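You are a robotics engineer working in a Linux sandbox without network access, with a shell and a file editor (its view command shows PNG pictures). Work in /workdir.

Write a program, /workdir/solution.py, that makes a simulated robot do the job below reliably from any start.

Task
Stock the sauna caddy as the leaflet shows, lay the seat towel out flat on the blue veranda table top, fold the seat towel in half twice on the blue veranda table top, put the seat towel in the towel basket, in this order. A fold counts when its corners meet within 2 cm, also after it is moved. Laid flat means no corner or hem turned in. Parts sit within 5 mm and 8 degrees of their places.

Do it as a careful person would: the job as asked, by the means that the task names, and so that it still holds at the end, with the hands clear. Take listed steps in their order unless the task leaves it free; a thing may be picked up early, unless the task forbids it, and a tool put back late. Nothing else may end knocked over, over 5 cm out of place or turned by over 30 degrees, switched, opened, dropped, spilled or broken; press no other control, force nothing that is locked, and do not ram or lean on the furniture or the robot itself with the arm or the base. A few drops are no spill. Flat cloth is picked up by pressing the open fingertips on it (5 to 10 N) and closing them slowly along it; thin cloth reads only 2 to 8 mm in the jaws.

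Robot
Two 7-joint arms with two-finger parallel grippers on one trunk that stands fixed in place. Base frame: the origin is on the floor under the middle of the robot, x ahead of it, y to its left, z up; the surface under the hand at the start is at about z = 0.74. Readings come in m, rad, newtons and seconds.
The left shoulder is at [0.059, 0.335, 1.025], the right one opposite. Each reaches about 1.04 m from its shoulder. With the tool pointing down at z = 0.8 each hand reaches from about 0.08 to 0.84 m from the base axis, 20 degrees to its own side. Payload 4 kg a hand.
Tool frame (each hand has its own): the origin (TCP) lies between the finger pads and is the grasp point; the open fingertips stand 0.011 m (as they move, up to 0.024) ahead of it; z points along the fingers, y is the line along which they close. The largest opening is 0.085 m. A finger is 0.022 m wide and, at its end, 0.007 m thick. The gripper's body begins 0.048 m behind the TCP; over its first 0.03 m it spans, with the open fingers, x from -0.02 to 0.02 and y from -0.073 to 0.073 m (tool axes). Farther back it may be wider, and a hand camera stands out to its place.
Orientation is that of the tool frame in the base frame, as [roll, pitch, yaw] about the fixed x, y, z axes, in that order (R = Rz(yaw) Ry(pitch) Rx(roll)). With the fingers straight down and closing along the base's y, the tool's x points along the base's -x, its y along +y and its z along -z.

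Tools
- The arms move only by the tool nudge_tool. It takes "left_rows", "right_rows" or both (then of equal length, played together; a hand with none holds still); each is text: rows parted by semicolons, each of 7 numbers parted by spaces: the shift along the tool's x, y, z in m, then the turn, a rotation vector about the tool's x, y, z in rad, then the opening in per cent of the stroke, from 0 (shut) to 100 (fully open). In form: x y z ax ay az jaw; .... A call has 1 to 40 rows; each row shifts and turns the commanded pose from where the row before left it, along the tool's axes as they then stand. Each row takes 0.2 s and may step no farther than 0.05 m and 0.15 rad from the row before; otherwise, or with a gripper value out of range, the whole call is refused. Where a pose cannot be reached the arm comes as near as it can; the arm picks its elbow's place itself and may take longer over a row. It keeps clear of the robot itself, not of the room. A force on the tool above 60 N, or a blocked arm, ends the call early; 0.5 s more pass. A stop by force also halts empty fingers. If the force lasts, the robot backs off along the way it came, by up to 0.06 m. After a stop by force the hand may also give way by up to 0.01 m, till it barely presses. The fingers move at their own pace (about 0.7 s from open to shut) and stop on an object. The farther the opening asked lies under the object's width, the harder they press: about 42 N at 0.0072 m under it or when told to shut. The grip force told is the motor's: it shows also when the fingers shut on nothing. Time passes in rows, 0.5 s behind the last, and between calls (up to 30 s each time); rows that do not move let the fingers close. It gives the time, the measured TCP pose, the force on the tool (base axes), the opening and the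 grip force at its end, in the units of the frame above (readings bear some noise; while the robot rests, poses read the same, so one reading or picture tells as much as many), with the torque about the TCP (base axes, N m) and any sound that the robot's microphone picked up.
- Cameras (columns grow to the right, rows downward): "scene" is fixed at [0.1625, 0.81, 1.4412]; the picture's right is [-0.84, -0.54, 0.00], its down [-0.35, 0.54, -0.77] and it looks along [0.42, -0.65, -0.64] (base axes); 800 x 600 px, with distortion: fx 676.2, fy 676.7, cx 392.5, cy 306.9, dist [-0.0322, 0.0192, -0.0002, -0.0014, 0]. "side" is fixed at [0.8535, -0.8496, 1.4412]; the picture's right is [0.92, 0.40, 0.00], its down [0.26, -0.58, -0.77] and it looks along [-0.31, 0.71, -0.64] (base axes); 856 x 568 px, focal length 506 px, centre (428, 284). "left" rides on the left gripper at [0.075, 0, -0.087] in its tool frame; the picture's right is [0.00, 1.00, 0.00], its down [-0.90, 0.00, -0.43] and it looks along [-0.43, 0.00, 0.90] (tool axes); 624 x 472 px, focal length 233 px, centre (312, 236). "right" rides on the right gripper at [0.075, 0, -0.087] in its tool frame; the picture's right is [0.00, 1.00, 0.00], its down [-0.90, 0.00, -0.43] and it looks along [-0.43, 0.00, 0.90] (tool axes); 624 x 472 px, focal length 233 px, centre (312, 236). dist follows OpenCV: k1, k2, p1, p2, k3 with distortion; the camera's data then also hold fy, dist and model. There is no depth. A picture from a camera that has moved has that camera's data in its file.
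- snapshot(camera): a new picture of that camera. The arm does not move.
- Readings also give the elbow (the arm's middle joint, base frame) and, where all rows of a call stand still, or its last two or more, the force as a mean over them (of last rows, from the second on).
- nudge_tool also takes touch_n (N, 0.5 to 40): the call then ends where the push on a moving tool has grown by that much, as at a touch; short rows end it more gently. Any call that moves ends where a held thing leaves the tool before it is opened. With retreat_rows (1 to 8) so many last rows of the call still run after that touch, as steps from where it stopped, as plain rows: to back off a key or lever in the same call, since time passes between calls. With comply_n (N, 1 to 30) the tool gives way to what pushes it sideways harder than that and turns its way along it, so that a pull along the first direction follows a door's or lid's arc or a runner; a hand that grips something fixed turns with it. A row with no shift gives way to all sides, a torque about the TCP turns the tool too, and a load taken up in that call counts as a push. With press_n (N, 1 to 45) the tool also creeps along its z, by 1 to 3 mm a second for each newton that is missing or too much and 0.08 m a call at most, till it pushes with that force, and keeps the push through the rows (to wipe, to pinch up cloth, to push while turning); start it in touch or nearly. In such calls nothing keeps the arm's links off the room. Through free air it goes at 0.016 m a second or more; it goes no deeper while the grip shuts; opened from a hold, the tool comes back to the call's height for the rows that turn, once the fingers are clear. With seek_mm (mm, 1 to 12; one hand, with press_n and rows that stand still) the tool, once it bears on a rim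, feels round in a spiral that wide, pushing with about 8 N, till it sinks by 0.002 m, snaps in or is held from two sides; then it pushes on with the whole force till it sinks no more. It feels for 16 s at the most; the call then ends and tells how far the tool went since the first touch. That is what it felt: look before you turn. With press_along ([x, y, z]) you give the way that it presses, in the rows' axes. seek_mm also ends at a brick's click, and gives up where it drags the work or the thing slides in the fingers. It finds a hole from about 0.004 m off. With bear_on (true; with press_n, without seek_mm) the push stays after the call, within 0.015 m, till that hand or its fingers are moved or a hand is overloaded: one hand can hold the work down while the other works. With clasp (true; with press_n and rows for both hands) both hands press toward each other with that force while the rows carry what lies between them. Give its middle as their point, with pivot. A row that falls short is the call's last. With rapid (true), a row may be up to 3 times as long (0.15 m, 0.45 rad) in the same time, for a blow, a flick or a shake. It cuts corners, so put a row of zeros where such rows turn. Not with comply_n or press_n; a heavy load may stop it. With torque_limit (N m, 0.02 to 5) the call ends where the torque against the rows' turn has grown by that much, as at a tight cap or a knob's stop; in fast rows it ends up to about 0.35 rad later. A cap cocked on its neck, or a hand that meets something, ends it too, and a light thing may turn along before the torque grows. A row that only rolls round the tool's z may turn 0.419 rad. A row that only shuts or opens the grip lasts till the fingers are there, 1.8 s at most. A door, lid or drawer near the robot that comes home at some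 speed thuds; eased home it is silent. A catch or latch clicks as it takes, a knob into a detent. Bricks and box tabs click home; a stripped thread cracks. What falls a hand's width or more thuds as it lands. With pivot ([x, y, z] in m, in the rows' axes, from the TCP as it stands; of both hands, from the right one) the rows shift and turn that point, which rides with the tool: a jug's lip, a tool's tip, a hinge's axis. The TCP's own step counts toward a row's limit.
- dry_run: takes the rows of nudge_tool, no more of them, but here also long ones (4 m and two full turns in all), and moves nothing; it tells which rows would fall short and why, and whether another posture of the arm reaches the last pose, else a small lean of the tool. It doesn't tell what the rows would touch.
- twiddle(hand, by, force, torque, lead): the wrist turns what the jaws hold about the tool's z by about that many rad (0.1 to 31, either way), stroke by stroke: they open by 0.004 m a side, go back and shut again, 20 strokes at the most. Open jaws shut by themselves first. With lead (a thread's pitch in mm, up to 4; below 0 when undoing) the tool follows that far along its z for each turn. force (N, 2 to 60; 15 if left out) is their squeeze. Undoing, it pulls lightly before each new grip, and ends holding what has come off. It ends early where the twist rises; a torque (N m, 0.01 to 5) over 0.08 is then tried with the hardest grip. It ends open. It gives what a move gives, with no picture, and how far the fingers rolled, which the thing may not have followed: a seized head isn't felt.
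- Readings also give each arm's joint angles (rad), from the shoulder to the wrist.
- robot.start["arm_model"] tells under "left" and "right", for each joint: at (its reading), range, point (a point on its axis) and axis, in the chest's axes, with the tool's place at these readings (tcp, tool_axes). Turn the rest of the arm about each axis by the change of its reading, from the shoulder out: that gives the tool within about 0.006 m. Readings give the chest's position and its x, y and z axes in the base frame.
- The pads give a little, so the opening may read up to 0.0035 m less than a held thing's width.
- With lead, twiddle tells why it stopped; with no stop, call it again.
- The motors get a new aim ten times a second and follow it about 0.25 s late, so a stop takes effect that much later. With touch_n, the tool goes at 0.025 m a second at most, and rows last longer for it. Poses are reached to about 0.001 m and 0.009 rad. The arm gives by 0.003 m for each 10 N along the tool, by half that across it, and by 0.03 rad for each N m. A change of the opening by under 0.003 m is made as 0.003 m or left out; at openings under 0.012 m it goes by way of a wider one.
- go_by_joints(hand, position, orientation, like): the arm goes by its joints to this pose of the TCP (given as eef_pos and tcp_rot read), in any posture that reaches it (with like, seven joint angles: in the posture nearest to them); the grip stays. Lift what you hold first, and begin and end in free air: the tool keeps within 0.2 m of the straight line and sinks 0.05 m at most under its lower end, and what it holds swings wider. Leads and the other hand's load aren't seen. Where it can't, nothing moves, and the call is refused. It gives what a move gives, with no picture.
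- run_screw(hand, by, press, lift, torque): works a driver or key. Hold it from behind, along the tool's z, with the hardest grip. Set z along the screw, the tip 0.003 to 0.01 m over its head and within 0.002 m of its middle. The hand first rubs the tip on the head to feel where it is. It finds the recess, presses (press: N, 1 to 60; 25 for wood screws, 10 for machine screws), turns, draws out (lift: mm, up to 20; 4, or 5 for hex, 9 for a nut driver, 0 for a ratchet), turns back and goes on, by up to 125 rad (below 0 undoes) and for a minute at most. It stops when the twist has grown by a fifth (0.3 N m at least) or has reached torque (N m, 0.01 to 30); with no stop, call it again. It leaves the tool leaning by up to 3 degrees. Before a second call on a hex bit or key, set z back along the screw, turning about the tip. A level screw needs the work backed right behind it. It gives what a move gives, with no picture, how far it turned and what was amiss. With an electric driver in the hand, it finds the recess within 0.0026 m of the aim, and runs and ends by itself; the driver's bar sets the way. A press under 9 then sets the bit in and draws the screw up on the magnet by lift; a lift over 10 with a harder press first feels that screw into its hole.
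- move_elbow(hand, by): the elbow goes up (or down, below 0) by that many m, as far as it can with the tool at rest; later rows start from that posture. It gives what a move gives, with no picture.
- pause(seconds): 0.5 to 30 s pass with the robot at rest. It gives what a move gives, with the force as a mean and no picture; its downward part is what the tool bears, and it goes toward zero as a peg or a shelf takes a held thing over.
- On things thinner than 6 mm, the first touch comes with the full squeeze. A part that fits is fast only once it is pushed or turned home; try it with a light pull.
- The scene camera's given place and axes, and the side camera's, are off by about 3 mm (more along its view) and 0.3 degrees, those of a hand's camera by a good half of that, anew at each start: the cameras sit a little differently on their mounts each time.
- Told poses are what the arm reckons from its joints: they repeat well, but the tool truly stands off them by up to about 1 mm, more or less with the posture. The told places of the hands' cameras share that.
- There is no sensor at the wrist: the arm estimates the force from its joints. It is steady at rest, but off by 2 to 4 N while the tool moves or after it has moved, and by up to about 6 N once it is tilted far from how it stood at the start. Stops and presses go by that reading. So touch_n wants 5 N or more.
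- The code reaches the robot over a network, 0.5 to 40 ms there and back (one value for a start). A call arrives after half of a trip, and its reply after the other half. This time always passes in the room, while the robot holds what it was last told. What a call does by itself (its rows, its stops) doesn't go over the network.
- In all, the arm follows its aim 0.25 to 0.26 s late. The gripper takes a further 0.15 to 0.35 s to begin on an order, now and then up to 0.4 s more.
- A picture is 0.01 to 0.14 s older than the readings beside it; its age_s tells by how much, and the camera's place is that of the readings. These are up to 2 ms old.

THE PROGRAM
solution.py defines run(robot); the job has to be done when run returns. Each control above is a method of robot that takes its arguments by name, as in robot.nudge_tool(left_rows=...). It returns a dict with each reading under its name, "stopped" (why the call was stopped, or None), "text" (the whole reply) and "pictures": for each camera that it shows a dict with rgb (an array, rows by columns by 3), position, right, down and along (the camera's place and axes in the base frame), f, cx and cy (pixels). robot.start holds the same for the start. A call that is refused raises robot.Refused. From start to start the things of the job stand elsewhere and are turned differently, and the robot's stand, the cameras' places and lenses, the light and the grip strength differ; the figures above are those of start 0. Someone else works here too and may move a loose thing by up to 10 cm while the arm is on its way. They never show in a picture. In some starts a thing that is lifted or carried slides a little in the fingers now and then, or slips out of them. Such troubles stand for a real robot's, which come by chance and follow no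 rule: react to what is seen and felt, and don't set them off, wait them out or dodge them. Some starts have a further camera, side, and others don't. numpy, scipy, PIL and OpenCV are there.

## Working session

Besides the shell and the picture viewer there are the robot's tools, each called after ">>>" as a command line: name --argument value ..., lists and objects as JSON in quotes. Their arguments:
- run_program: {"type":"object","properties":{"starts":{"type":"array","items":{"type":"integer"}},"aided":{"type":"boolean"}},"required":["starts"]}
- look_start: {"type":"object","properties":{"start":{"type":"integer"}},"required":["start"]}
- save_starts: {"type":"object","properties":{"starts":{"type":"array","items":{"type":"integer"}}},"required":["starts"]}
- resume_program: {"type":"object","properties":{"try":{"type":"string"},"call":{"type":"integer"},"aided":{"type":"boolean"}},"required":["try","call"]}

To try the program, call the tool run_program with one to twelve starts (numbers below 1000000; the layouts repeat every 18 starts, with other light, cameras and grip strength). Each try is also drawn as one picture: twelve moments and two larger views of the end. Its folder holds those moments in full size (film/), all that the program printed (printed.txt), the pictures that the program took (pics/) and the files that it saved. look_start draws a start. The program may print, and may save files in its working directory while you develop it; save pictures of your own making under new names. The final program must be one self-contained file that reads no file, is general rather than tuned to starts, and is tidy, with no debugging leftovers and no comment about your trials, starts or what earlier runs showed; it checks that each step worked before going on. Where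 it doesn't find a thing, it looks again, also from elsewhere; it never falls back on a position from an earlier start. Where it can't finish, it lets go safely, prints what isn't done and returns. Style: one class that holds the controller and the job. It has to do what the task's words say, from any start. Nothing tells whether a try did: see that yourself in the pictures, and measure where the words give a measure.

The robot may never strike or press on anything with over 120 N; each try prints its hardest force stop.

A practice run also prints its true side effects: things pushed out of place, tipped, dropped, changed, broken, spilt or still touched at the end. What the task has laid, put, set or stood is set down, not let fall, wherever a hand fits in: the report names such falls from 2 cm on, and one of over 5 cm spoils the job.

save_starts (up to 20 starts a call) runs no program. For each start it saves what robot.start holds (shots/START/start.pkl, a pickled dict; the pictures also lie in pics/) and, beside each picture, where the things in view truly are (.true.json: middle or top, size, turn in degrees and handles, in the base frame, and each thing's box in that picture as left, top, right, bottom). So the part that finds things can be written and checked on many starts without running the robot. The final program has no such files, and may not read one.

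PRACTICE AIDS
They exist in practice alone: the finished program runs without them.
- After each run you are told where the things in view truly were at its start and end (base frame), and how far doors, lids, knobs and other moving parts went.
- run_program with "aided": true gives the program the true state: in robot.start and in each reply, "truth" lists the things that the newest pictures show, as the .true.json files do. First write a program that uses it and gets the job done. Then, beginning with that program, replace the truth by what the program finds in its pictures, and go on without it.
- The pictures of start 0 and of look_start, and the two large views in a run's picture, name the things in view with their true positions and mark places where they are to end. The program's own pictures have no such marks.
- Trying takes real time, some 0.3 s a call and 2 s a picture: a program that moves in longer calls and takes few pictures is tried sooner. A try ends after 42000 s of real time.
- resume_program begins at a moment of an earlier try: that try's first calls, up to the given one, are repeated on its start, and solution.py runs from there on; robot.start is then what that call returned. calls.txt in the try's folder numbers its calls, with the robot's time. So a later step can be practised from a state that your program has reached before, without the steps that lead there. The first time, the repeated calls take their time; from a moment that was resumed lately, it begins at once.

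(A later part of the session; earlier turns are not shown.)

```bash
cd /workdir; sed -n 1,570p dev/core.py
```

```text
"""Stock the sauna caddy, then spread the seat towel, fold it twice and put it in its basket."""
import re
from collections import namedtuple
from itertools import product

import cv2
import numpy as np
from scipy.optimize import least_squares
from scipy.spatial.distance import cdist
from scipy.spatial.transform import Rotation

TABLE = 0.74
STROKE = 0.085
UP = np.array([0.0, 0.0, 1.0])
SIDE = {"left": 1.0, "right": -1.0}
OTHER = {"left": "right", "right": "left"}
SHOULDER = {"left": np.array([0.06, 0.335, 1.025]), "right": np.array([0.06, -0.335, 1.025])}
UPPER_ARM, FOREARM = 0.421, 0.314
POSTURE = [-0.2, 0.35, -0.5, 1.45, 0.2, 1.4, 2.4]

# A hand's pose. At yaw 0 the fingers close along y and the camera is on the robot's side;
# pitch leans the fingers away from the camera, roll leans them to the left.
Pose = namedtuple("Pose", "x y z yaw pitch roll gap", defaults=(0.0, 0.0, STROKE))

# Where both hands hold the towel: their middle, the fingertips' height over the table, the direction
# from the right hand to the left one, their distance, and how far the fingers lean forward across that line.
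Hold = namedtuple("Hold", "x y lift angle span tilt", defaults=(0.0,))

# A round part: its outline as (radius, height) from the foot up, the colour of each stretch of the
# outline and of the top, the height of the fingertips on it, and its hole in the caddy's axes.
Part = namedtuple("Part", "name outline colours tips hole")
CAN = ((0.024, 0), (0.0265, 0.004), (0.0265, 0.083), (0.024, 0.092))
BOTTLE = ((0.017, 0), (0.017, 0.033), (0.017, 0.055), (0.017, 0.063), (0.0105, 0.074), (0.0115, 0.077), (0.0115, 0.09))
POT = ((0.0205, 0), (0.0205, 0.04), (0.021, 0.041), (0.021, 0.052))
SOAP = ((0.022, 0), (0.023, 0.002), (0.023, 0.034), (0.0215, 0.036))
BRUSH = ((0.0225, 0), (0.0225, 0.015), (0.024, 0.017), (0.024, 0.03), (0.011, 0.037), (0.011, 0.052),
         (0.0155, 0.054), (0.0155, 0.062), (0.012, 0.066))
PARTS = (  # in the leaflet's order
    Part("first can", CAN, (None, "red", None, "metal"), 0.05, (-0.035, 0.12)),
    Part("second can", CAN, (None, "red", None, "metal"), 0.05, (0.035, 0.12)),
    Part("green bottle", BOTTLE, ("green", None, "green", "green", None, "black", "black"), 0.036, (0.035, 0.043)),
    Part("brown bottle", BOTTLE, ("brown", None, "brown", "brown", None, "black", "black"), 0.036, (-0.035, 0.043)),
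    Part("balm pot", POT, ("white", None, "blue", "blue"), 0.026, (0.035, -0.034)),
    Part("grey bottle", BOTTLE, ("grey", None, "grey", "grey", None, "black", "black"), 0.036, (-0.035, -0.034)),
    Part("soap", SOAP, (None, "yellow", None, "yellow"), 0.0215, (-0.035, -0.111)),
    Part("brush", BRUSH, (None,) + ("wood",) * 8, 0.0215, (0.035, -0.111)),
)
CADDY_SIZE = (0.144, 0.32)
CADDY_TOP = TABLE + 0.022
CADDY_FLOOR = TABLE + 0.008
HOLE_PLAY = 0.0015
TALLEST = TABLE + 0.1
LEAFLET = (0.181, 0.42, 0.265)  # depth, width and height of the leaning sheet
BASKET = (0.275, 0.225, 0.04)
TABLE_DEPTH = 0.69
CROSSBAR = 0.19  # how far forward the bar reaches on which the arms stand
TOWEL = (0.43, 0.33)
STRIPE_PITCH = 0.068
CELL = 0.0015  # the grain of the towel's maps
LEAN = 0.5  # how far the fingers lean forward as they let a pinch go, so that it unfolds outward
LAYER = 0.0024
LIP = 0.018  # how much of a hem stands between the fingers once it is turned up
PAGE_TURN = np.array([(-12, 0), (-8, 0), (-4, 0), (0, 0), (3, 0), (6, 4), (9, 8), (12, 12), (15, 12), (18, 11.5), (21, 11), (21, 11)]) / 1000
PIN = 0.072  # how far inside a tip the cloth is pinned for ironing
SKIM = 0.004  # how far over the cloth the ironing finger passes
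HEAPED, SMOOTHED, HALVED, QUARTERED, STOWED = range(5)
SQUARE = np.array([(-0.5, -0.5), (0.5, -0.5), (0.5, 0.5), (-0.5, 0.5)])

# Cloth as seen from above: its outline (counter-clockwise) and area, a map of its red stripes with the
# place of that map's first cell, and whether the picture's border cuts it.
Cloth = namedtuple("Cloth", "outline area origin red cut")

# A hem as a polyline with the cloth on its left, the length of cloth that hangs from it, and how whole it looks.
Hem = namedtuple("Hem", "line drop merit")

# The holds of a lay: where the cloth is taken, lifted, drawn down, and left.
Lay = namedtuple("Lay", "grip up down off")

# Colours as the middle and the spread of log(red / green), log(blue / green) and log(brightness).
COLOURS = {
    "table": ((-0.42, 0.26, -0.7), (0.14, 0.09, 0.6)), "black": ((0.06, -0.03, -1.45), (0.14, 0.12, 0.4)),
    "blue": ((-0.42, 0.41, -0.22), (0.15, 0.09, 0.25)), "brown": ((0.37, -0.28, -1.2), (0.14, 0.2, 0.4)),
    "green": ((-0.53, -0.42, -1.1), (0.16, 0.18, 0.45)), "grey": ((-0.02, 0.03, -0.8), (0.09, 0.08, 0.35)),
    "metal": ((0.32, -0.3, -0.55), (0.18, 0.24, 0.35)), "red": ((1.1, 0.27, -0.7), (0.35, 0.16, 0.4)),
    "white": ((0.02, -0.03, -0.45), (0.08, 0.08, 0.45)), "wood": ((0.33, -0.5, -0.3), (0.08, 0.11, 0.4)),
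    "yellow": ((0.07, -0.52, -0.2), (0.09, 0.2, 0.3)),
}


def spin(angle):
    """The matrix that turns plane vectors by an angle."""
    c, s = np.cos(angle), np.sin(angle)
    return np.array([[c, -s], [s, c]])


def heading(angle):
    return np.stack([np.cos(angle), np.sin(angle)], -1)


def bearing(vector):
    return np.arctan2(vector[1], vector[0])


def wrap(angle):
    return (angle + np.pi) % (2 * np.pi) - np.pi


def unit(vectors):
    return vectors / np.maximum(np.linalg.norm(vectors, axis=-1, keepdims=True), 1e-12)


def raised(points, z):
    """Plane points as space points at a height."""
    points = np.asarray(points, float)
    return np.concatenate([points, np.broadcast_to(z, points.shape[:-1])[..., None]], -1)


def tool_axes(pose):
    return Rotation.from_euler("ZYX", [pose.yaw, -pose.pitch, pose.roll]).as_matrix() * [-1, 1, -1]


def row_text(start, poses):
    """The rows that lead a tool from a start (place and axes) through some poses."""
    frames = [start] + [(np.array(pose[:3]), tool_axes(pose)) for pose in poses]
    steps = [np.r_[(place - last_place) @ last_axes, Rotation.from_matrix(last_axes.T @ axes).as_rotvec()]
             for (last_place, last_axes), (place, axes) in zip(frames, frames[1:])]
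    return "; ".join(" ".join(f"{value:.5f}" for value in step) + f" {100 * np.clip(pose.gap / STROKE, 0, 1):.1f}"
                     for step, pose in zip(steps, poses))


def tip_reach(gap):
    """How far the fingertips stand ahead of the grasp point."""
    return np.sqrt(0.057 ** 2 - (max(gap, 0.0) / 2 - 0.005) ** 2) - 0.0325


def hand_boxes(gap):
    """The hand as boxes (low corner, high corner) in the tool's axes; the first six are the fingers."""
    tip, half = tip_reach(gap), max(gap, 0.0) / 2
    finger = [((-0.011, half, tip - 0.042), (0.011, half + 0.015, tip)),
              ((-0.02, half + 0.004, tip - 0.062), (0.02, half + 0.034, tip - 0.04)),
              ((-0.02, 0.0, -0.1), (0.02, 0.058 + half / 3, -0.048))]
    mirrored = [((a[0], -b[1], a[2]), (b[0], -a[1], b[2])) for a, b in finger]
    body = [((-0.058, -0.025, -0.12), (0.0, 0.025, -0.079)), ((-0.04, -0.04, -0.2), (0.04, 0.04, -0.098)),
            ((0.066, -0.016, -0.115), (0.102, 0.016, -0.079)), ((0.0, -0.047, -0.175), (0.082, 0.047, -0.132))]
    return np.array(finger + mirrored + body)


def box_points(boxes, spacing):
    """Points that fill boxes, corners included."""
    clouds = []
    for low, high in boxes:
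        ticks = [np.linspace(a, b, 2 + int((b - a) / spacing)) for a, b in zip(low, high)]
        clouds.append(np.stack(np.meshgrid(*ticks), -1).reshape(-1, 3))
    return np.vstack(clouds)


def radius(part):
    return max(r for r, _ in part.outline)


def height(part):
    return part.outline[-1][1]


def project(view, points):
    """Pixels (column, row) of space points."""
    local = (points - view["origin"]) @ view["axes"].T
    return view["centre"] + view["f"] * local[..., :2] / np.maximum(local[..., 2:], 1e-3)


def on_plane(view, pixels, z):
    """Where the sight lines through pixels meet a level plane."""
    rays = raised((np.asarray(pixels, float) - view["centre"]) / view["f"], 1.0) @ view["axes"]
    return (view["origin"] + rays * (z - view["origin"][2]) / rays[..., 2:])[..., :2]


def sample(image, pixels):
    """An image's values at pixels; zero outside it."""
    flat = np.ascontiguousarray(pixels, np.float32).reshape(-1, 2)
    rows = -(-len(flat) // 1024)
    grid = np.resize(flat, (rows, 1024, 2))
    values = cv2.remap(image, grid, None, cv2.INTER_LINEAR, borderMode=cv2.BORDER_CONSTANT)
    return values.reshape(rows * 1024, -1)[:len(flat)].reshape(pixels.shape[:-1] + image.shape[2:])


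def plane_grid(low, high, cell):
    """Plane points whose first index runs along x and whose second along y."""
    return np.stack(np.meshgrid(np.arange(low[0], high[0], cell), np.arange(low[1], high[1], cell), indexing="ij"), -1)


def remounted(view, mount):
    """The view with its camera shifted and turned on its mount."""
    told_origin, told_axes = view["told"]
    return dict(view, origin=told_origin + mount[:3] @ told_axes,
                axes=Rotation.from_rotvec(mount[3:]).as_matrix() @ told_axes)


def image_normals(view, points, tangents):
    """Pixels of points on an edge, and the edge's normals in the picture."""
    pixels = project(view, points)
    along = unit(project(view, points + 1e-4 * tangents) - pixels)
    return pixels, along[:, ::-1] * [-1, 1]


def caddy_edges():
    """Points on the edges of the caddy's top, and tangents that have the wood on their left."""
    points, tangents = [], []
    corners = np.array([(-1, -1), (1, -1), (1, 1), (-1, 1)]) * CADDY_SIZE / 2
    for a, b in zip(corners, np.roll(corners, -1, 0)):
        shares = np.linspace(0.04, 0.96, int(np.linalg.norm(b - a) / 0.008))[:, None]
        points.append(a + shares * (b - a))
        tangents.append(unit(b - a) + 0 * shares)
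    angles = np.linspace(0, 2 * np.pi, 24, endpoint=False)
    for part in PARTS:
        points.append(part.hole + (radius(part) + HOLE_PLAY) * heading(angles))
        tangents.append(heading(angles - np.pi / 2))
    return np.vstack(points), np.vstack(tangents)


def placed(frame, points):
    """Points given in the axes of a frame (x, y, yaw), in the base frame."""
    return frame[:2] + np.asarray(points) @ spin(frame[2]).T


def within(frame, points):
    """Points of the base frame in the axes of a frame."""
    return (np.asarray(points) - frame[:2]) @ spin(frame[2])


def part_contour(part, foot, axis, eye):
    """The edges of a part that show from an eye point: points and tangents."""
    r, h = np.array(part.outline).T
    toward = eye - foot
    across = toward - axis * (toward @ axis)
    u = unit(across + 1e-9 * np.cross(axis, [0.3, 0.5, 0.8]))
    v = np.cross(axis, u)
    points, tangents = [], []
    angles = np.linspace(0, 2 * np.pi, 40, endpoint=False)[:, None]
    ring, round_ring = np.cos(angles) * u + np.sin(angles) * v, np.cos(angles) * v - np.sin(angles) * u
    slopes = np.arctan2(np.diff(r), np.diff(h))
    for i in range(len(r)):
        if i in (0, len(r) - 1) or slopes[i - 1] - slopes[i] > 0.2:
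            points.append(foot + h[i] * axis + r[i] * ring)
            tangents.append(round_ring)
    for i in np.flatnonzero((np.abs(slopes) < 0.05) & (np.diff(h) > 0.005)):
        if np.linalg.norm(across) > r[i]:
            graze = np.arccos(r[i] / np.linalg.norm(across))
            levels = np.arange(h[i] + 0.002, h[i + 1], 0.004)[:, None]
            for angle in (graze, -graze):
                points.append(foot + levels * axis + r[i] * (np.cos(angle) * u + np.sin(angle) * v))
                tangents.append(axis + 0 * levels)
    points, tangents = np.vstack(points), np.vstack(tangents)
    sight = points[:, None] - foot + np.linspace(0.001, 0.1, 50)[:, None] * unit(eye - points)[:, None]
    level = sight @ axis
    spread = np.linalg.norm(sight - level[..., None] * axis, axis=-1)
    shown = ~np.any(spread < np.interp(level, h, r, left=0, right=0) - 0.0004, axis=1)
    return points[shown], tangents[shown]


def likeness(view, colour):
    """How much each pixel looks like a colour rather than like the table or anything else (0 to 1)."""
    def density(name):
        middle, spread = np.float32(COLOURS[name])
        return np.exp(-0.5 * np.sum(((view["tint"] - middle) / spread) ** 2, axis=-1))

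    if colour not in view:
        view[colour] = density(colour) / (density(colour) + (colour != "table") * density("table") + 0.05)
    return view[colour]


def part_skin(part):
    """Spots on a part: colour, radius, angle from the viewer's side, height, outward and upward normal."""
    spots = [(part.colours[-1], 0.65 * part.outline[-1][0], angle, height(part), 0.0, 1.0) for angle in range(6)]
    for (r0, h0), (r1, h1), colour in zip(part.outline, part.outline[1:], part.colours):
        length = np.hypot(r1 - r0, h1 - h0)
        for share in ((0.5,) if length < 0.02 else (0.2, 0.5, 0.8)) if colour else ():
            spots += [(colour, r0 + share * (r1 - r0), angle, h0 + share * (h1 - h0), (h1 - h0) / length, (r0 - r1) / length)
                      for angle in (-0.8, 0.0, 0.8)]
    return spots


def colour_match(views, part, feet):
    """How well the pictures show a part's colours where it would stand on each of the feet (0 to 1)."""
    total, weights = 0.0, 0.0
    for view in views:
        toward = view["origin"] - feet
        azimuth, toward = np.arctan2(toward[..., 1], toward[..., 0]), unit(toward)
        for colour, r, angle, h, outward, upward in part_skin(part):
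            out = heading(azimuth + angle)
            pixels = project(view, feet + raised(r * out, h))
            facing = np.maximum(np.sum(raised(outward * out, upward) * toward, axis=-1) - 0.15, 0)
            weight = facing * sample(view["free"], pixels) * (0.3 if colour in ("black", "metal") else 1.0)
            weight = weight * (sample(view["rgb"], pixels).min(-1) < 0.8)  # glare tells nothing
            total, weights = total + weight * sample(likeness(view, colour), pixels), weights + weight
    return (total + 0.3) / (weights + 1.0)


def ring_match(views, part, grid, cell):
    """How well the pictures show a part's top and widest rim as circles round each point of a grid."""
    total, weights = 0.0, 0.0
    for r, h in {part.outline[-1], max(part.outline)}:
        patch = plane_grid((-20 * cell,) * 2, (20.5 * cell,) * 2, cell)
        ring = np.exp(-0.5 * ((np.linalg.norm(patch, axis=-1) - r) / (0.6 * cell)) ** 2)
        ring, double = np.float32(ring / ring.sum()), np.float32(2 * np.arctan2(patch[..., 1], patch[..., 0]))
        for view in views:
            pixels = project(view, raised(grid, TABLE + h))
            gx, gy = np.gradient(sample(view["soft"], pixels), axis=(0, 1))
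            free = sample(view["free"], pixels)
            scale = free / (np.sum(gx * gx + gy * gy, axis=-1) + 0.03 ** 2)
            total = total + (cv2.filter2D(scale * np.sum(gx * gx - gy * gy, axis=-1), -1, ring * np.cos(double))
                             + cv2.filter2D(scale * np.sum(2 * gx * gy, axis=-1), -1, ring * np.sin(double)))
            weights = weights + cv2.filter2D(free, -1, ring)
    return total / (weights + 1.0)


def peaks(image, count, spacing):
    """Indices of an image's highest local maxima."""
    image = np.float32(image)
    found = np.argwhere(image == cv2.dilate(image, np.ones((2 * spacing + 1,) * 2, np.uint8)))
    return tuple(found[np.argsort(-image[tuple(found.T)])[:count]].T)


def edge_support(view, points, tangents, shifts):
    """How much of an outline, moved by each of the shifts, lies on the picture's edges, and how much is in view."""
    _, normals = image_normals(view, points, tangents)
    pixels = project(view, points + shifts[:, None])
    gx, gy = sample(view["gx"], pixels), sample(view["gy"], pixels)
    across = np.linalg.norm(gx * normals[:, :1] + gy * normals[:, 1:], axis=-1)
    along = np.linalg.norm(gx * normals[:, 1:] - gy * normals[:, :1], axis=-1)
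    strength = np.maximum(across - along, 0)
    free = sample(view["free"], pixels)
    return np.mean(free * strength / (strength + 0.04), axis=1), free.mean(1)


def locate_part(views, part, foot, span):
    """Lay an upright part's outline on the pictures' edges, up to a span from a foot. Returns foot and support."""
    for reach, cell in ((span, max(span / 12, 0.001)), (max(span / 10, 0.001), 0.00025)):
        shifts = raised(plane_grid((-reach, -reach), (reach + cell / 2,) * 2, cell).reshape(-1, 2), 0.0)
        on_edges, in_view = np.sum([edge_support(view, *part_contour(part, foot, UP, view["origin"]), shifts)
                                    for view in views], axis=0)
        support = on_edges / np.maximum(in_view, 0.4 * len(views))
        foot = foot + shifts[np.argmax(support)]
    return foot, support.max()


def rim(corners, count):
    """Points along a flat outline's sides, away from its corners, and directions that lead inward."""
    points, inward = [], []
    for a, b, c in zip(corners, np.roll(corners, -1, 0), np.roll(corners, -2, 0)):
        shares = np.linspace(0.12, 0.88, count)[:, None]
        points.append(a + shares * (b - a))
        inward.append(unit(c - b) + 0 * shares)
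    return np.vstack(points), np.vstack(inward)


def fit_outline(views, shade, corners, low, high):
    """The frame (x, y, yaw) between two bounds in which a light rectangle stands out best, and how well."""
    points, inward = rim(np.array(corners), 6)
    images = [shade(view["soft"]) for view in views]
    for cell in (0.012, 0.004, 0.0015):
        shifts = raised(plane_grid(low, high, cell).reshape(-1, 1, 2), 0.0)
        best = (-1.0, None)
        for yaw in np.arange(low[2], high[2], 5 * cell):
            turn = Rotation.from_rotvec(yaw * UP).as_matrix()
            total, weights = 0.0, 0.0
            for view, image in zip(views, images):
                inner, outer = (project(view, shifts + (points + way * (cell + 0.001) * inward) @ turn.T) for way in (1, -1))
                free = sample(view["free"], inner) * sample(view["free"], outer)
                total = total + np.sum(free * np.tanh(10 * (sample(image, inner) - sample(image, outer))), axis=1)
                weights = weights + free.sum(1)
            merit = total / (weights + 3.0 * len(views))
            if merit.max() > best[0]:
                best = merit.max(), np.r_[shifts[np.argmax(merit), 0, :2], yaw]
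        low, high = (best[1] + way * cell * np.array([1.2, 1.2, 6]) for way in (-1, 1))
    return best[1], best[0]


def find_leaflet(views):
    depth, width, top = LEAFLET
    corners = [(0, -width / 2, TABLE), (depth, -width / 2, TABLE + top), (depth, width / 2, TABLE + top), (0, width / 2, TABLE)]
    return fit_outline(views, lambda soft: soft.min(-1), corners, (0.5, -0.1, -0.4), (0.95, 0.7, 0.4))


def find_basket(views, low=(0.3, -0.65, -0.8), high=(0.8, -0.1, 0.8)):
    corners = np.array([(-0.5, -0.5, 1), (0.5, -0.5, 1), (0.5, 0.5, 1), (-0.5, 0.5, 1)]) * BASKET + TABLE * UP
    return fit_outline(views, lambda soft: soft[..., 0] - 0.5 * soft[..., 2], corners, low, high)


def warmth(view, grid, z=TABLE + 0.003):
    """For the points of a level grid: log(red / blue), log(red / green), red, and whether they are in view."""
    pixels = project(view, raised(grid, z))
    red, green, blue = np.moveaxis(np.log(sample(view["rgb"], pixels) + 0.02), -1, 0)
    return cv2.GaussianBlur(red - blue, (0, 0), 0.8), red - green, np.exp(red), sample(view["free"], pixels) > 0.5


def table_front(view):
    """The x of the table's front edge, or None if too little of it shows."""
    grid = plane_grid((0.1, -0.4), (0.7, 0.4), 0.003)
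    warm, _, _, shown = warmth(view, grid)
    blue = cv2.morphologyEx(np.uint8(shown & (warm < np.percentile(warm[shown], 8) + 0.3)), cv2.MORPH_OPEN, np.ones((9, 9)))
    first = blue.argmax(0)
    edge = grid[first[(first > 3) & shown[first - 3, np.arange(len(first))]], 0, 0]
    return np.percentile(edge, 30) if len(edge) > 40 else None


def map_cloth(view, grid, clear):
    """The largest red-striped thing that lies on the clear part of the blue table, or None."""
    warm, redness, light, shown = warmth(view, grid)
    clear = clear & shown
    table = np.percentile(warm[clear], 20) if clear.any() else 0.0
    other = clear & (warm > table + 0.35)
    if other.sum() < 3000:
        return None
    lit = light > 0.38 * np.percentile(light[other], 95)  # the table is warm too where it lies in deep shadow
    mask = np.uint8(clear & lit & (warm > 0.4 * table + 0.6 * np.median(warm[other & lit])))
    mask = cv2.morphologyEx(cv2.morphologyEx(mask, cv2.MORPH_CLOSE, np.ones((3, 3))), cv2.MORPH_OPEN, np.ones((2, 2)))
    stripes = redness > np.median(redness[other & lit]) + 0.35
    contours = cv2.findContours(mask, cv2.RETR_EXTERNAL, cv2.CHAIN_APPROX_NONE)[0]
    for contour in sorted(contours, key=cv2.contourArea, reverse=True)[:3]:
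        mask = cv2.drawContours(np.zeros_like(mask), [contour], 0, 1, cv2.FILLED)
        if np.sum(mask & stripes) > 100:
            return Cloth(grid[0, 0] + contour[:, 0, ::-1] * CELL, mask.sum() * CELL ** 2, grid[0, 0],
                         np.float32(mask & stripes), np.any(cv2.dilate(mask, np.ones((7, 7))) & ~shown))
    return None


def spaced(outline, step):
    """A closed outline's points at equal steps."""
    closed = np.vstack([outline, outline[:1]])
    way = np.r_[0, np.cumsum(np.linalg.norm(np.diff(closed, axis=0), axis=1))]
    ticks = np.arange(0, way[-1], step)
    return np.stack([np.interp(ticks, way, column) for column in closed.T], -1)


def vertices(outline, play):
    """The corners of the polygon that follows an outline within some play."""
    return cv2.approxPolyDP(np.float32(outline), play, True)[:, 0].astype(float)


def leftward(vector):
    return unit(vector)[..., ::-1] * [-1, 1]


def red_along(cloth, line, depths):
    """For points along a polyline with the cloth on its left: whether red lies at any of some depths inside."""
    length = np.linalg.norm(np.diff(line, axis=0), axis=1).sum()
    probes = spaced(line, 0.002)[:int(length / 0.002) + 1, None] + np.array(depths)[:, None] * leftward(line[-1] - line[0])
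    return sample(cloth.red, ((probes - cloth.origin) / CELL)[..., ::-1]).max(1) > 0.5


def leg(cloth, point, reach):
    """The way from a point of the outline to the one that lies a reach farther along it (or back, below 0)."""
    onward = np.roll(cloth.outline, -np.linalg.norm(cloth.outline - point, axis=1).argmin(), 0)[::int(np.sign(reach))]
    return onward[np.argmax(np.linalg.norm(onward - point, axis=1) > abs(reach))] - point


def bluntness(cloth, point, reaches):
    """How far the outline is from a square corner with straight legs at a point (rad)."""
    ahead, behind = (np.array([bearing(leg(cloth, point, way * reach)) for reach in reaches]) for way in (1, -1))
    return np.abs(wrap(behind[:, None] - ahead - np.pi / 2)).max()


def find_hems(cloth):
    """Stretches of the outline that look like hems; the stripes run along the short hems and across the long ones."""
    corners = vertices(cloth.outline, 0.003)
    blunt = np.array([min(bluntness(cloth, corner, (0.025, 0.06)), 1.0) for corner in corners])
    hems = []
    for first in range(len(corners)):
        for count in range(2, min(len(corners), 10) + 1):
            chosen = (first + np.arange(count)) % len(corners)
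            line = corners[chosen]
            chord = np.linalg.norm(line[-1] - line[0])
            if not 0.235 < chord < TOWEL[0] + 0.025 or np.any(unit(np.diff(line, axis=0)) @ unit(line[-1] - line[0]) < 0.7):
                continue
            flaws = 0.15 * blunt[chosen[[0, -1]]].sum() + 2 * np.abs((line - line[0]) @ leftward(line[-1] - line[0])).max()
            lined = red_along(cloth, line, np.arange(0.001, 0.022, 0.002)).mean()
            crossings = 0.002 * np.diff(np.flatnonzero(np.diff(np.int8(red_along(cloth, line, (0.012, 0.014)))) > 0))
            if lined > 0.8 and chord < TOWEL[1] + 0.025:
                hems.append(Hem(line, TOWEL[0], chord / TOWEL[1] - flaws - (1 - lined)))
            elif chord > 0.8 * TOWEL[0] and np.sum(np.abs(crossings - STRIPE_PITCH) < 0.007) >= 4:
                hems.append(Hem(line, TOWEL[1], chord / TOWEL[0] - flaws))
    return hems


def find_corners(cloth):
    """Places where the outline shows one of the towel's own corners, and the way from each into the cloth."""
    found = []
    for point in vertices(cloth.outline, 0.003):
        ahead, behind = leg(cloth, point, 0.035), leg(cloth, point, -0.035)
        lined = [red_along(cloth, point + np.array(line), np.arange(0.001, 0.022, 0.002)).mean()
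                 for line in ((0.15 * ahead, ahead), (behind, 0.15 * behind))]
        if bluntness(cloth, point, (0.018, 0.035)) < 0.45 and max(lined) > 0.85 and min(lined) < 0.7:
            found.append((point, unit(unit(ahead) + unit(behind))))
    return found


def find_tip(cloth, direction):
    """The outline's farthest point in a direction, and the way from there into the cloth."""
    tip = cloth.outline[np.argmax(cloth.outline @ direction)]
    ahead, behind = bearing(leg(cloth, tip, 0.035)), bearing(leg(cloth, tip, -0.035))
    return tip, heading(ahead + (behind - ahead) % (2 * np.pi) / 2)


def fit_sheet(cloth):
    """The four corners of straight sides laid along the outline, and how far the outline strays from them."""
    points = spaced(cloth.outline, 0.003)
    corners = cv2.boxPoints(cv2.minAreaRect(np.float32(points))).astype(float)
    for _ in range(3):
        normals = leftward(np.roll(corners, -1, 0) - corners)
        nearest = np.abs(np.sum((points[:, None] - corners) * normals, axis=-1)).argmin(1)
        if np.bincount(nearest, minlength=4).min() < 5:
            break
        lines = np.array([cv2.fitLine(np.float32(1000 * points[nearest == side]), cv2.DIST_L1, 0, 0.01, 0.01)[:, 0]
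                          for side in range(4)])
        normals = leftward(lines[:, :2])
        levels = np.sum(normals * lines[:, 2:], axis=1) / 1000
        corners = np.array([np.linalg.lstsq(normals[[side - 1, side]], levels[[side - 1, side]], rcond=None)[0]
                            for side in range(4)])
    strays = np.linalg.norm(spaced(corners, 0.002)[:, None] - points, axis=-1)
    return corners, max(strays.min(0).max(), strays.min(1).max())


def edges(corners, way):
    """A sheet's rear and front edge along a way, each from its right end to its left one."""
    pairs = np.split(corners[np.argsort(corners @ way)], 2)
    return np.array([pair[np.argsort(pair @ leftward(way))] for pair in pairs])


def inset(edge, distance):
    """The point of an edge at a distance from its start, or from its end if the distance is below 0."""
    return edge[int(distance < 0)] + distance * unit(edge[1] - edge[0])


def plan_tow(start, way, end, along, least_x):
    """A bent path that brings a towed sheet from pointing one way to pointing along another: points, and the sheet's turns."""
    shares = np.linspace(0, 1, 25)[:, None]
    best = (np.inf, None)
    for reach, slip in product(np.arange(0.0, 0.35, 0.01), np.arange(0.4, 1.15, 0.1)):
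        points = (1 - shares) ** 2 * start + 2 * shares * (1 - shares) * (end - reach * along @ spin(-slip)) + shares ** 2 * end
        turns = [0.0]
        for step in np.diff(points, axis=0):
            turns.append(turns[-1] + step @ leftward(way @ spin(-turns[-1])) / 0.2)
        miss = wrap(bearing(way) + turns[-1] - bearing(along))
        cost = miss ** 2 + 0.03 * slip ** 2 + 100 * max(0.0, min(least_x, start[0]) - points[:, 0].min()) ** 2
        if cost < best[0]:
            best = cost, (points, turns)
    return best[1]


def hold_between(left, right):
    """The hold whose fingertips are at two points, given as x, y and height over the table."""
    return Hold(*(left + right) / 2, np.pi / 2 + wrap(bearing(left - right) - np.pi / 2), np.linalg.norm(left - right))


def forward(hold):
    return heading(hold.angle - np.pi / 2)


def wrist(pose):
    return pose[:3] - 0.31 * tool_axes(pose)[:, 2]


def forearm(hand, pose):
    """Points along a forearm whose elbow is up."""
    arm = wrist(pose) - SHOULDER[hand]
    span = np.linalg.norm(arm)
    along = min((span ** 2 + UPPER_ARM ** 2 - FOREARM ** 2) / (2 * span), UPPER_ARM)
    elbow = along * unit(arm) + np.sqrt(UPPER_ARM ** 2 - along ** 2) * unit(np.cross(arm, np.cross(UP, arm)))
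    return SHOULDER[hand] + np.linspace(elbow, arm, 20)
```

```bash
cd /workdir; sed -n 570,980p dev/core.py
```

```text
def shifted(hold, step, rise=0.0):
    return hold._replace(x=hold.x + step[0], y=hold.y + step[1], lift=hold.lift + rise)


class SaunaJob:
    """The controller of both arms and the job that they do."""

    def __init__(self, robot):
        self.robot = robot
        self.state = robot.start
        self.mount = {hand: np.zeros(6) for hand in SIDE}
        self.goal = {hand: Pose(0, 0, 0, 0.0) for hand in SIDE}
        for hand in SIDE:
            self.resync(hand)
        self.caddy = None
        self.leaflet = None
        self.basket = None
        self.front = None
        self.site = None
        self.hold = None
        self.twist = {}
        self.last_lay = None
        self.stalled = 0
        self.loose = {}
        self.stocked = []

    # ---- arms ----

    def tool(self, hand):
        """The measured place and axes of a tool."""
        return (np.array(self.state[hand + "_eef_pos"]),
                Rotation.from_euler("xyz", self.state[hand + "_tcp_rot"]).as_matrix())

    def width(self, hand):
        return self.state[hand + "_gripper_width"]

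    def resync(self, hand):
        """Take the measured pose as the hand's goal."""
        place, axes = self.tool(hand)
        yaw, pitch, roll = Rotation.from_matrix(axes * [-1, 1, -1]).as_euler("ZYX")
        old = self.goal[hand]
        self.goal[hand] = Pose(*place, old.yaw + wrap(yaw - old.yaw), -pitch, roll, old.gap)

    def move(self, paths, pace=0.045, rest=0, stroking=False, **options):
        """Lead each hand of `paths` through its list of poses. Returns whether they arrived.

        Hands that are stroking go on when the robot stops them because cloth has slid off their fingers."""
        at = {hand: self.tool(hand) for hand in paths}
        rows = [{hand: Pose(*at[hand][0], *self.goal[hand][3:]) for hand in paths}]
        for leg in zip(*paths.values()):
            begin, change = rows[-1], {hand: np.subtract(end, rows[-1][hand]) for hand, end in zip(paths, leg)}
            count = int(np.ceil(max(max(np.linalg.norm(way[:3]) / pace, np.linalg.norm(way[3:6]) / 0.12, 1) for way in change.values())))
            rows += [{hand: Pose(*(begin[hand] + share * change[hand]))._replace(gap=end.gap) for hand, end in zip(paths, leg)}
                     for share in np.arange(1, count + 1) / count]
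        self.goal.update(rows[-1])
        rows = rows[1:] + rows[-1:] * rest
        while rows:
            texts = {hand + "_rows": row_text(at[hand], [row[hand] for row in rows[:40]]) for hand in paths}
            self.state = self.robot.nudge_tool(**texts, **options)
            slid = stroking and re.search(r"row (\d+).*left the tool", self.state["stopped"] or "")
            if slid:
                at, rows = {hand: self.tool(hand) for hand in paths}, rows[max(int(slid[1]) - 1, 1):]
            elif self.state["stopped"] or "out of reach" in self.state["text"]:
                break
            else:
                at, rows = {hand: (pose[:3], tool_axes(pose)) for hand, pose in rows[:40][-1].items()}, rows[40:]
        arrived = not (rows and self.state["stopped"])
        for hand in paths:
            (place, axes), goal = self.tool(hand), self.goal[hand]
            miss = np.linalg.norm(place - goal[:3])
            if self.state["stopped"] or miss > 0.01 or Rotation.from_matrix(axes.T @ tool_axes(goal)).magnitude() > 0.025:
                self.resync(hand)
            arrived = arrived and miss < 0.015
        return arrived

    def go(self, hand, *poses, **options):
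        return self.move({hand: poses}, **options)

    def rise(self, hand, z):
        if self.goal[hand].z < z:
            self.go(hand, self.goal[hand]._replace(z=z))

    def set_gap(self, hand, gap, rest=1):
        """Move only the fingers."""
        self.goal[hand] = self.goal[hand]._replace(gap=gap)
        row = f"0 0 0 0 0 0 {100 * np.clip(gap / STROKE, 0, 1):.1f}"
        self.state = self.robot.nudge_tool(**{hand + "_rows": "; ".join([row] * (1 + rest))})

    def wrist_yaw(self, hand, place, yaw):
        """The turn equal to yaw that the wrist can reach at a place, and how far it is from the wrist's ends."""
        azimuth = bearing(np.subtract(place[:2], SHOULDER[hand][:2]))
        wound = (SIDE[hand] * (yaw - azimuth) + 0.3) % (2 * np.pi) - 0.3
        return azimuth + SIDE[hand] * wound, min(wound - 0.12, 5.45 - wound)

    def spare_reach(self, hand, pose):
        """How far a pose lies inside what the arm's length and the wrist's bend allow."""
        arm = wrist(pose) - SHOULDER[hand]
        span = np.linalg.norm(arm)
        slant = np.arccos(np.clip((span ** 2 + FOREARM ** 2 - UPPER_ARM ** 2) / (2 * span * FOREARM), -1, 1))
        return min(0.728 - span, span - 0.245, 0.2 * (1.95 + slant - np.arccos(arm @ tool_axes(pose)[:, 2] / span)))

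    def park_pose(self, hand):
        return Pose(0.4, 0.3 * SIDE[hand], 1.12, 0.2 * SIDE[hand], gap=self.goal[hand].gap)

    def home(self, hand):
        """Go to the parking place in the usual posture."""
        pose = self.park_pose(hand)
        self.rise(hand, 1.05)
        self.state = self.robot.go_by_joints(hand=hand, position=list(pose[:3]), like=POSTURE,
                                             orientation=Rotation.from_matrix(tool_axes(pose)).as_euler("xyz").tolist())
        self.goal[hand] = pose
        self.resync(hand)

    # ---- pictures ----

    def look(self, hand):
        """A picture from a hand's camera, with its gradients and a mask of what the fingers leave free."""
        picture = self.robot.snapshot(camera=hand)["pictures"][hand]
        return self.make_view(hand, picture, self.tool(hand), self.width(hand))

    def make_view(self, hand, picture, tool, gap):
        rgb = np.asarray(picture["rgb"], np.float32) / 255
        told = np.array(picture["position"]), np.array([picture[key] for key in ("right", "down", "along")])
        view = remounted(dict(hand=hand, rgb=rgb, told=told, f=picture["f"], tool=tool,
                              centre=np.array([picture["cx"], picture["cy"]]) - 0.5), self.mount[hand])
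        soft = view["soft"] = cv2.GaussianBlur(np.sqrt(rgb), (0, 0), 0.7)
        view["gx"], view["gy"] = (cv2.Sobel(soft, cv2.CV_32F, *order) / 8 for order in ((1, 0), (0, 1)))
        logs = np.log(soft ** 2 + 0.02)
        view["tint"] = np.dstack([logs[..., 0] - logs[..., 1], logs[..., 2] - logs[..., 1], logs.max(-1)])
        free = np.ones(rgb.shape[:2], np.float32)
        for box in hand_boxes(gap)[:6]:
            corners = project(view, tool[0] + box_points([box], 1.0) @ tool[1].T)
            cv2.fillConvexPoly(free, cv2.convexHull(corners.astype(np.int32)), 0)
        view["free"] = cv2.erode(free, np.ones((9, 9), np.uint8), borderType=cv2.BORDER_CONSTANT, borderValue=0)
        return view

    # ---- the caddy ----

    def spot_caddy(self, view):
        """The caddy's frame by a match of its light top and dark holes, and how good the match is."""
        cell = 0.004
        grid = plane_grid(view["origin"][:2] - 0.6, view["origin"][:2] + 0.6, cell)
        pixels = project(view, raised(grid, CADDY_TOP))
        red = np.sqrt(cv2.GaussianBlur(view["rgb"][..., 0], (0, 0), 1.0))
        free = sample(view["free"], pixels)
        image = free * sample(red, pixels) + (1 - free) * 0.6
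        patch = plane_grid((-0.184, -0.184), (0.186, 0.186), cell)
        best = (-1.0, None)
        for yaw in np.arange(0, 2 * np.pi, np.pi / 36):
            local = patch @ spin(yaw)
            outside = (np.abs(local) - np.array(CADDY_SIZE) / 2).max(-1)
            wood = outside < 0
            for part in PARTS:
                wood &= np.linalg.norm(local - part.hole, axis=-1) > radius(part) + HOLE_PLAY
            counted = (outside < 0.012).astype(np.float32)
            stencil = counted * (wood - wood.sum() / counted.sum()).astype(np.float32)
            total, squares = (cv2.filter2D(values, -1, counted) for values in (image, image ** 2))
            spread = np.sqrt(np.maximum(squares - total ** 2 / counted.sum(), 0) + 0.002 * counted.sum())
            match = cv2.filter2D(image, -1, stencil) / (spread * np.linalg.norm(stencil))
            peak = np.unravel_index(np.argmax(match), match.shape)
            if match[peak] > best[0]:
                best = match[peak], np.r_[grid[peak], yaw]
        return best[1], best[0]

    def caddy_hits(self, view, frame, reach):
        """Where the caddy's edges show near their expected pixels: indices, pixels and normals."""
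        points, tangents = caddy_edges()
        pixels, normals = image_normals(view, raised(placed(frame, points), CADDY_TOP), raised(tangents @ spin(frame[2]).T, 0))
        offsets = np.arange(-reach - 1, reach + 1.01, 0.5)
        lines = pixels[:, None] + offsets[:, None] * normals[:, None]
        profile = sample(cv2.GaussianBlur(view["rgb"][..., 0], (0, 0), 0.6), lines)
        fall = profile[:, :-2] - profile[:, 2:]
        peak = 1 + np.argmax(fall[:, 1:-1], axis=1)
        before, at, after = (fall[np.arange(len(fall)), peak + k] for k in (-1, 0, 1))
        offset = offsets[peak + 1] + 0.25 * np.clip((after - before) / np.maximum(2 * at - before - after, 1e-6), -1, 1)
        clear = sample(view["free"], lines).min(1) > 0.5
        found = np.flatnonzero(clear & (at > 0.02) & (at >= before) & (at >= after))
        return found, (pixels + offset[:, None] * normals)[found], normals[found], clear.sum()

    def fit_caddy(self, views, frame, reaches=(5, 2.5, 1.5), calibrate=False):
        """Fit the caddy's frame to its edges, and the camera's mount too if asked. Returns frame and support."""
        hand, points = views[0]["hand"], caddy_edges()[0]
        values = np.r_[frame, 0.0, self.mount[hand]]
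        free = 10 if calibrate else 4
        doubt = np.r_[0.02, 0.02, 0.2, 0.3, 0.002, 0.002, 0.004, [0.004] * 3]
        expected = np.r_[frame, np.zeros(7)]

        def misses(trial, hits, softness):
            trial = np.r_[trial, values[free:]]
            rims = raised(placed(trial, points), CADDY_TOP)
            gaps = np.concatenate([((project(remounted(view, trial[4:]), rims[found]) - pixels) * normals).sum(1) + trial[3]
                                   for view, (found, pixels, normals, _) in zip(views, hits)])
            return np.r_[gaps / (1 + (gaps / softness) ** 2) ** 0.35, 0.6 * ((trial - expected) / doubt)[:free]]

        for reach in reaches:
            hits = [self.caddy_hits(remounted(view, values[4:]), values, reach) for view in views]
            fit = least_squares(misses, values[:free], args=(hits, reach / 4), x_scale=doubt[:free], max_nfev=15)
            values[:free] = fit.x
        support = np.sum(np.abs(misses(fit.x, hits, np.inf)[:-free]) < 0.7) / max(sum(hit[3] for hit in hits), 60)
        if calibrate and support > 0.5 and np.all(np.abs(values[4:]) < 4 * doubt[4:]):
            self.mount[hand] = values[4:]
        return values[:3], support

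    def find_caddy(self, view):
        """The caddy's frame in a picture, tried both ways round, and its support."""
        frame = self.spot_caddy(view)[0]
        flipped = np.r_[placed(frame, (0, 0.009)), frame[2] + np.pi]
        guesses = [frame, flipped] + ([] if self.caddy is None else [self.caddy])
        return max((self.fit_caddy([view], guess) for guess in guesses), key=lambda fit: fit[1])

    def calibrate(self, views):
        """See the caddy from three more sides, to learn its place and how the left camera truly sits."""
        views = list(views)
        base = self.wrist_yaw("left", self.caddy, bearing(self.caddy[:2] - SHOULDER["left"][:2]) + 0.25)[0]
        for turn, z in ((0.0, 0.97), (1.5, 0.92), (3.0, 0.95)):
            self.go("left", Pose(*self.caddy[:2], z, base + turn), rest=2)
            views.append(self.look("left"))
        frame, support = self.fit_caddy(views, self.caddy, (8, 4, 2, 1.5), calibrate=True)
        self.note("calibrated", frame, support, self.mount["left"] * 1000)
        if self.mount["left"].any():
            self.caddy = frame

    # ---- picking and placing ----

    def obstacles(self, spared):
        """All but one part, as upright posts: rows of x, y, radius, top."""
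        posts = [(*place, radius(part), TABLE + height(part)) for part, place in self.loose.items() if part != spared]
        posts += [(*placed(self.caddy, part.hole), radius(part), CADDY_FLOOR + height(part))
                  for part in self.stocked if part != spared]
        if self.leaflet is not None:
            face = plane_grid((0.0, -0.21), (0.181, 0.211), 0.015).reshape(-1, 2)
            posts += list(np.c_[placed(self.leaflet, face), np.full(len(face), 0.01), TABLE + 0.015 + 1.45 * face[:, 0]])
        if self.basket is not None:
            posts += [(*place, 0.005, TABLE + BASKET[2]) for place in spaced(placed(self.basket, SQUARE * BASKET[:2]), 0.01)]
            posts += [(*place, 0.003, CADDY_TOP) for place in spaced(placed(self.caddy, SQUARE * CADDY_SIZE), 0.01)]
        return np.array(posts).reshape(-1, 4)

    def clearance(self, pose, cloud, posts):
        """The least distance between a hand's points at a pose and the posts."""
        points = pose[:3] + cloud @ tool_axes(pose).T
        beside = np.linalg.norm(points[:, None, :2] - posts[:, :2], axis=-1) - posts[:, 2]
        return np.maximum(beside, points[:, None, 2] - posts[:, 3]).min(initial=1.0)

    def plan_grip(self, part, foot, pitches, play):
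        """The pose in which the left hand best holds a part that stands at a place."""
        gap = 2 * radius(part) + 2 * play
        cloud = np.vstack([box_points(hand_boxes(gap)[:6], 0.012), box_points(hand_boxes(gap)[6:], 0.025)])
        posts = self.obstacles(part)
        posts = posts[np.linalg.norm(posts[:, :2] - foot[:2], axis=1) < 0.2]
        best = (-np.inf, None)
        for pitch in pitches:
            level = foot[2] + part.tips + 0.011 * abs(np.sin(pitch)) + tip_reach(2 * radius(part)) * np.cos(pitch)
            for angle in np.arange(0, 2 * np.pi, np.pi / 24):
                yaw, slack = self.wrist_yaw("left", foot, angle)
                pose = Pose(*foot[:2], level, yaw, pitch, 0.0, gap)
                spare = self.spare_reach("left", pose._replace(z=level + TALLEST + 0.02 - TABLE))
                if slack > 0 and spare > 0:
                    merit = (min(self.clearance(pose, cloud, posts), 0.018) - 0.012 * abs(pitch)
                             - 0.0008 * abs(yaw - self.goal["left"].yaw) - 0.0004 * abs(yaw - 1.5))
                    if merit > best[0]:
                        best = merit, pose
        return best[1]

    def survey(self, turn):
        """Pictures of the table's left half; each turn takes them from other places."""
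        views = []
        dx, dy = 0.05 * min(turn, 1) * heading(2.4 * turn)
        self.home("left")
        for x, y, pitch in ((0.38, 0.42, 0.2), (0.35, 0.26, 0.1), (0.38, 0.06, 0.2), (0.57, 0.1, 0.0), (0.58, 0.42, 0.0)):
            place = np.array([x + dx, y + dy])
            self.go("left", Pose(*place, 1.07, max(bearing(place - SHOULDER["left"][:2]) + 0.25, 0.0), pitch), rest=1)
            views.append(self.look("left"))
        return views

    def find_parts(self, views):
        """Note where the parts stand that are not yet in the caddy."""
        grid = plane_grid((0.18, -0.25), (0.9, 0.76), 0.002)
        taken = (np.abs(within(self.caddy, grid)) < np.add(CADDY_SIZE, 0.03) / 2).all(-1)
        if self.leaflet is not None:
            local = within(self.leaflet, grid)
            taken |= (local[..., 0] > -0.01) & (np.abs(local[..., 1]) < LEAFLET[1] / 2)
        guesses = []
        for part in PARTS:
            if part not in self.stocked:
                rings = ring_match(views, part, grid, 0.002) * ~taken
                best = peaks(rings, 60, 5)
                feet = raised(grid[best], TABLE)
                for foot in feet[np.argsort(-rings[best] * (0.15 + colour_match(views, part, feet)))[:5]]:
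                    foot, support = locate_part(views, part, foot, 0.005)
                    guesses.append((support ** 2 * colour_match(views, part, foot[None])[0], support, part, foot[:2]))
        self.loose = {}
        for merit, support, part, place in sorted(guesses, key=lambda guess: -guess[0]):
            apart = all(np.linalg.norm(place - other) > 0.03 for other in self.loose.values())
            if part not in self.loose and apart and support > 0.3 and merit > 0.035:
                self.loose[part] = place
                self.note("found", part.name, place, round(support, 2), round(merit, 3))

    def take_stock(self, turn):
        """Find the caddy, the leaflet and the loose parts. Returns whether the caddy was found."""
        views = self.survey(turn)
        leaflet, contrast = find_leaflet(views)
        if contrast > 0.3:
            self.leaflet = leaflet
        caddy, support = max((self.find_caddy(view) for view in (views[0], views[-1])), key=lambda fit: fit[1])
        self.note("leaflet", leaflet, round(contrast, 2), "caddy", caddy, round(support, 2))
        if support < 0.45:
            return False
        self.caddy = caddy
        if not self.mount["left"].any():
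            self.calibrate([views[0], views[-1]])
            views = [remounted(view, self.mount["left"]) for view in views]
        self.find_parts(views)
        return True

    def holds(self, part):
        return abs(self.width("left") - 2 * radius(part) + 0.001) < 0.0035

    def pick(self, part):
        """Grip a standing part. Returns the hand's pose, or None if the part is not where it was."""
        foot = raised(self.loose[part], TABLE)
        grip = self.plan_grip(part, foot, (0.0, 0.2, -0.2, 0.35, -0.35), 0.008)
        if grip is None:
            return None
        hover = grip._replace(z=TALLEST + 0.045 + 0.04 * abs(grip.pitch))
        now = self.goal["left"]
        self.go("left", now._replace(z=max(now.z, hover.z)), hover, rest=1)
        seen, support = locate_part([self.look("left")], part, foot, 0.012)
        self.note("hover", part.name, np.round(grip, 3), np.round((seen - foot) * 1000, 1), round(support, 2))
        if support < 0.3:
            return None
        grip = grip._replace(x=seen[0], y=seen[1])
        self.go("left", grip._replace(z=hover.z - 0.015))
        if self.go("left", grip, touch_n=8):
            self.set_gap("left", 2 * radius(part) - 0.006)
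            self.note("shut", self.width("left"), self.state["left_finger_force"])
            if self.holds(part):
                return self.goal["left"]
            self.set_gap("left", grip.gap)
        self.go("left", self.goal["left"]._replace(z=hover.z))
        return None

    def check_caddy(self):
        """Look whether the caddy still stands where it stood, and follow it if it has moved a little."""
        frame, support = self.fit_caddy([self.look("left")], self.caddy, (4, 2, 1.5))
        self.note("caddy", np.round((frame - self.caddy) * 1000, 1), round(support, 2))
        if support > 0.4:
            self.caddy = frame
        return support > 0.25 and np.linalg.norm(frame[:2] - self.caddy[:2]) < 0.0015

    def seat(self, part, pose):
        """Lower the held part into its hole, feeling round it if the part meets the rim."""
        hole = placed(self.caddy, part.hole)
        for offset in ((0, 0), (0.002, 0), (-0.002, 0), (0, 0.002), (0, -0.002), (0.004, 0), (-0.004, 0)):
            x, y = placed(np.r_[hole, pose.yaw], offset)
            aim = pose._replace(x=x, y=y)
            self.go("left", self.goal["left"]._replace(z=pose.z + 0.024), aim._replace(z=pose.z + 0.024), rest=1)
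            self.go("left", aim._replace(z=pose.z - 0.004), touch_n=6)
            self.note("down", offset, np.round((self.tool("left")[0] - aim[:3]) * 1000, 1))
            if self.tool("left")[0][2] < pose.z + 0.011:
                return True
        return False

    def let_go(self, part):
        self.set_gap("left", 2 * radius(part) + 0.008)
        self.rise("left", TALLEST + 0.045 + 0.04 * abs(self.goal["left"].pitch))

    def stock(self, part):
        """Move a part from the table to its hole. Returns whether it sits there."""
        grip = self.pick(part)
        if grip is None:
            return False
        hole = raised(placed(self.caddy, part.hole), CADDY_FLOOR)
        pose = self.plan_grip(part, hole, (grip.pitch,), 0.004)
        lifted = grip._replace(z=grip.z + TALLEST + 0.012 - TABLE)
        if pose is not None and self.go("left", lifted) and self.holds(part):
            pose = pose._replace(gap=grip.gap)
            if self.go("left", pose._replace(z=lifted.z), rest=1) and self.holds(part) and self.check_caddy():
                x, y = placed(self.caddy, part.hole)
                self.go("left", pose._replace(x=x, y=y, z=pose.z + 0.035), rest=1)
                if self.holds(part) and self.check_caddy() and self.seat(part, pose):
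                    self.let_go(part)
                    hole[:2] = placed(self.caddy, part.hole)
                    seen, support = locate_part([self.look("left")], part, hole, 0.006)
                    self.note("after", np.round((seen - hole) * 1000, 1), round(support, 2))
                    return support > 0.25
        if self.holds(part):
            self.go("left", self.goal["left"]._replace(z=lifted.z), lifted, grip._replace(z=grip.z + 0.02))
            self.go("left", grip._replace(z=grip.z - 0.004), touch_n=6)
        self.let_go(part)
        return False

    def stock_caddy(self):
        """Put the parts in their holes in the leaflet's order, looking anew after each setback."""
        for turn in range(10):
            if self.take_stock(turn):
                for part in PARTS[len(self.stocked):]:
                    if part not in self.loose or not self.stock(part):
                        self.note("SETBACK", part.name)
                        break
                    del self.loose[part]
                    self.stocked.append(part)
                else:
                    return True
        return False

    # ---- seeing the towel ----

    def room(self, points):
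        """How far table points lie from the front edge, the basket, the caddy and the leaflet."""
```

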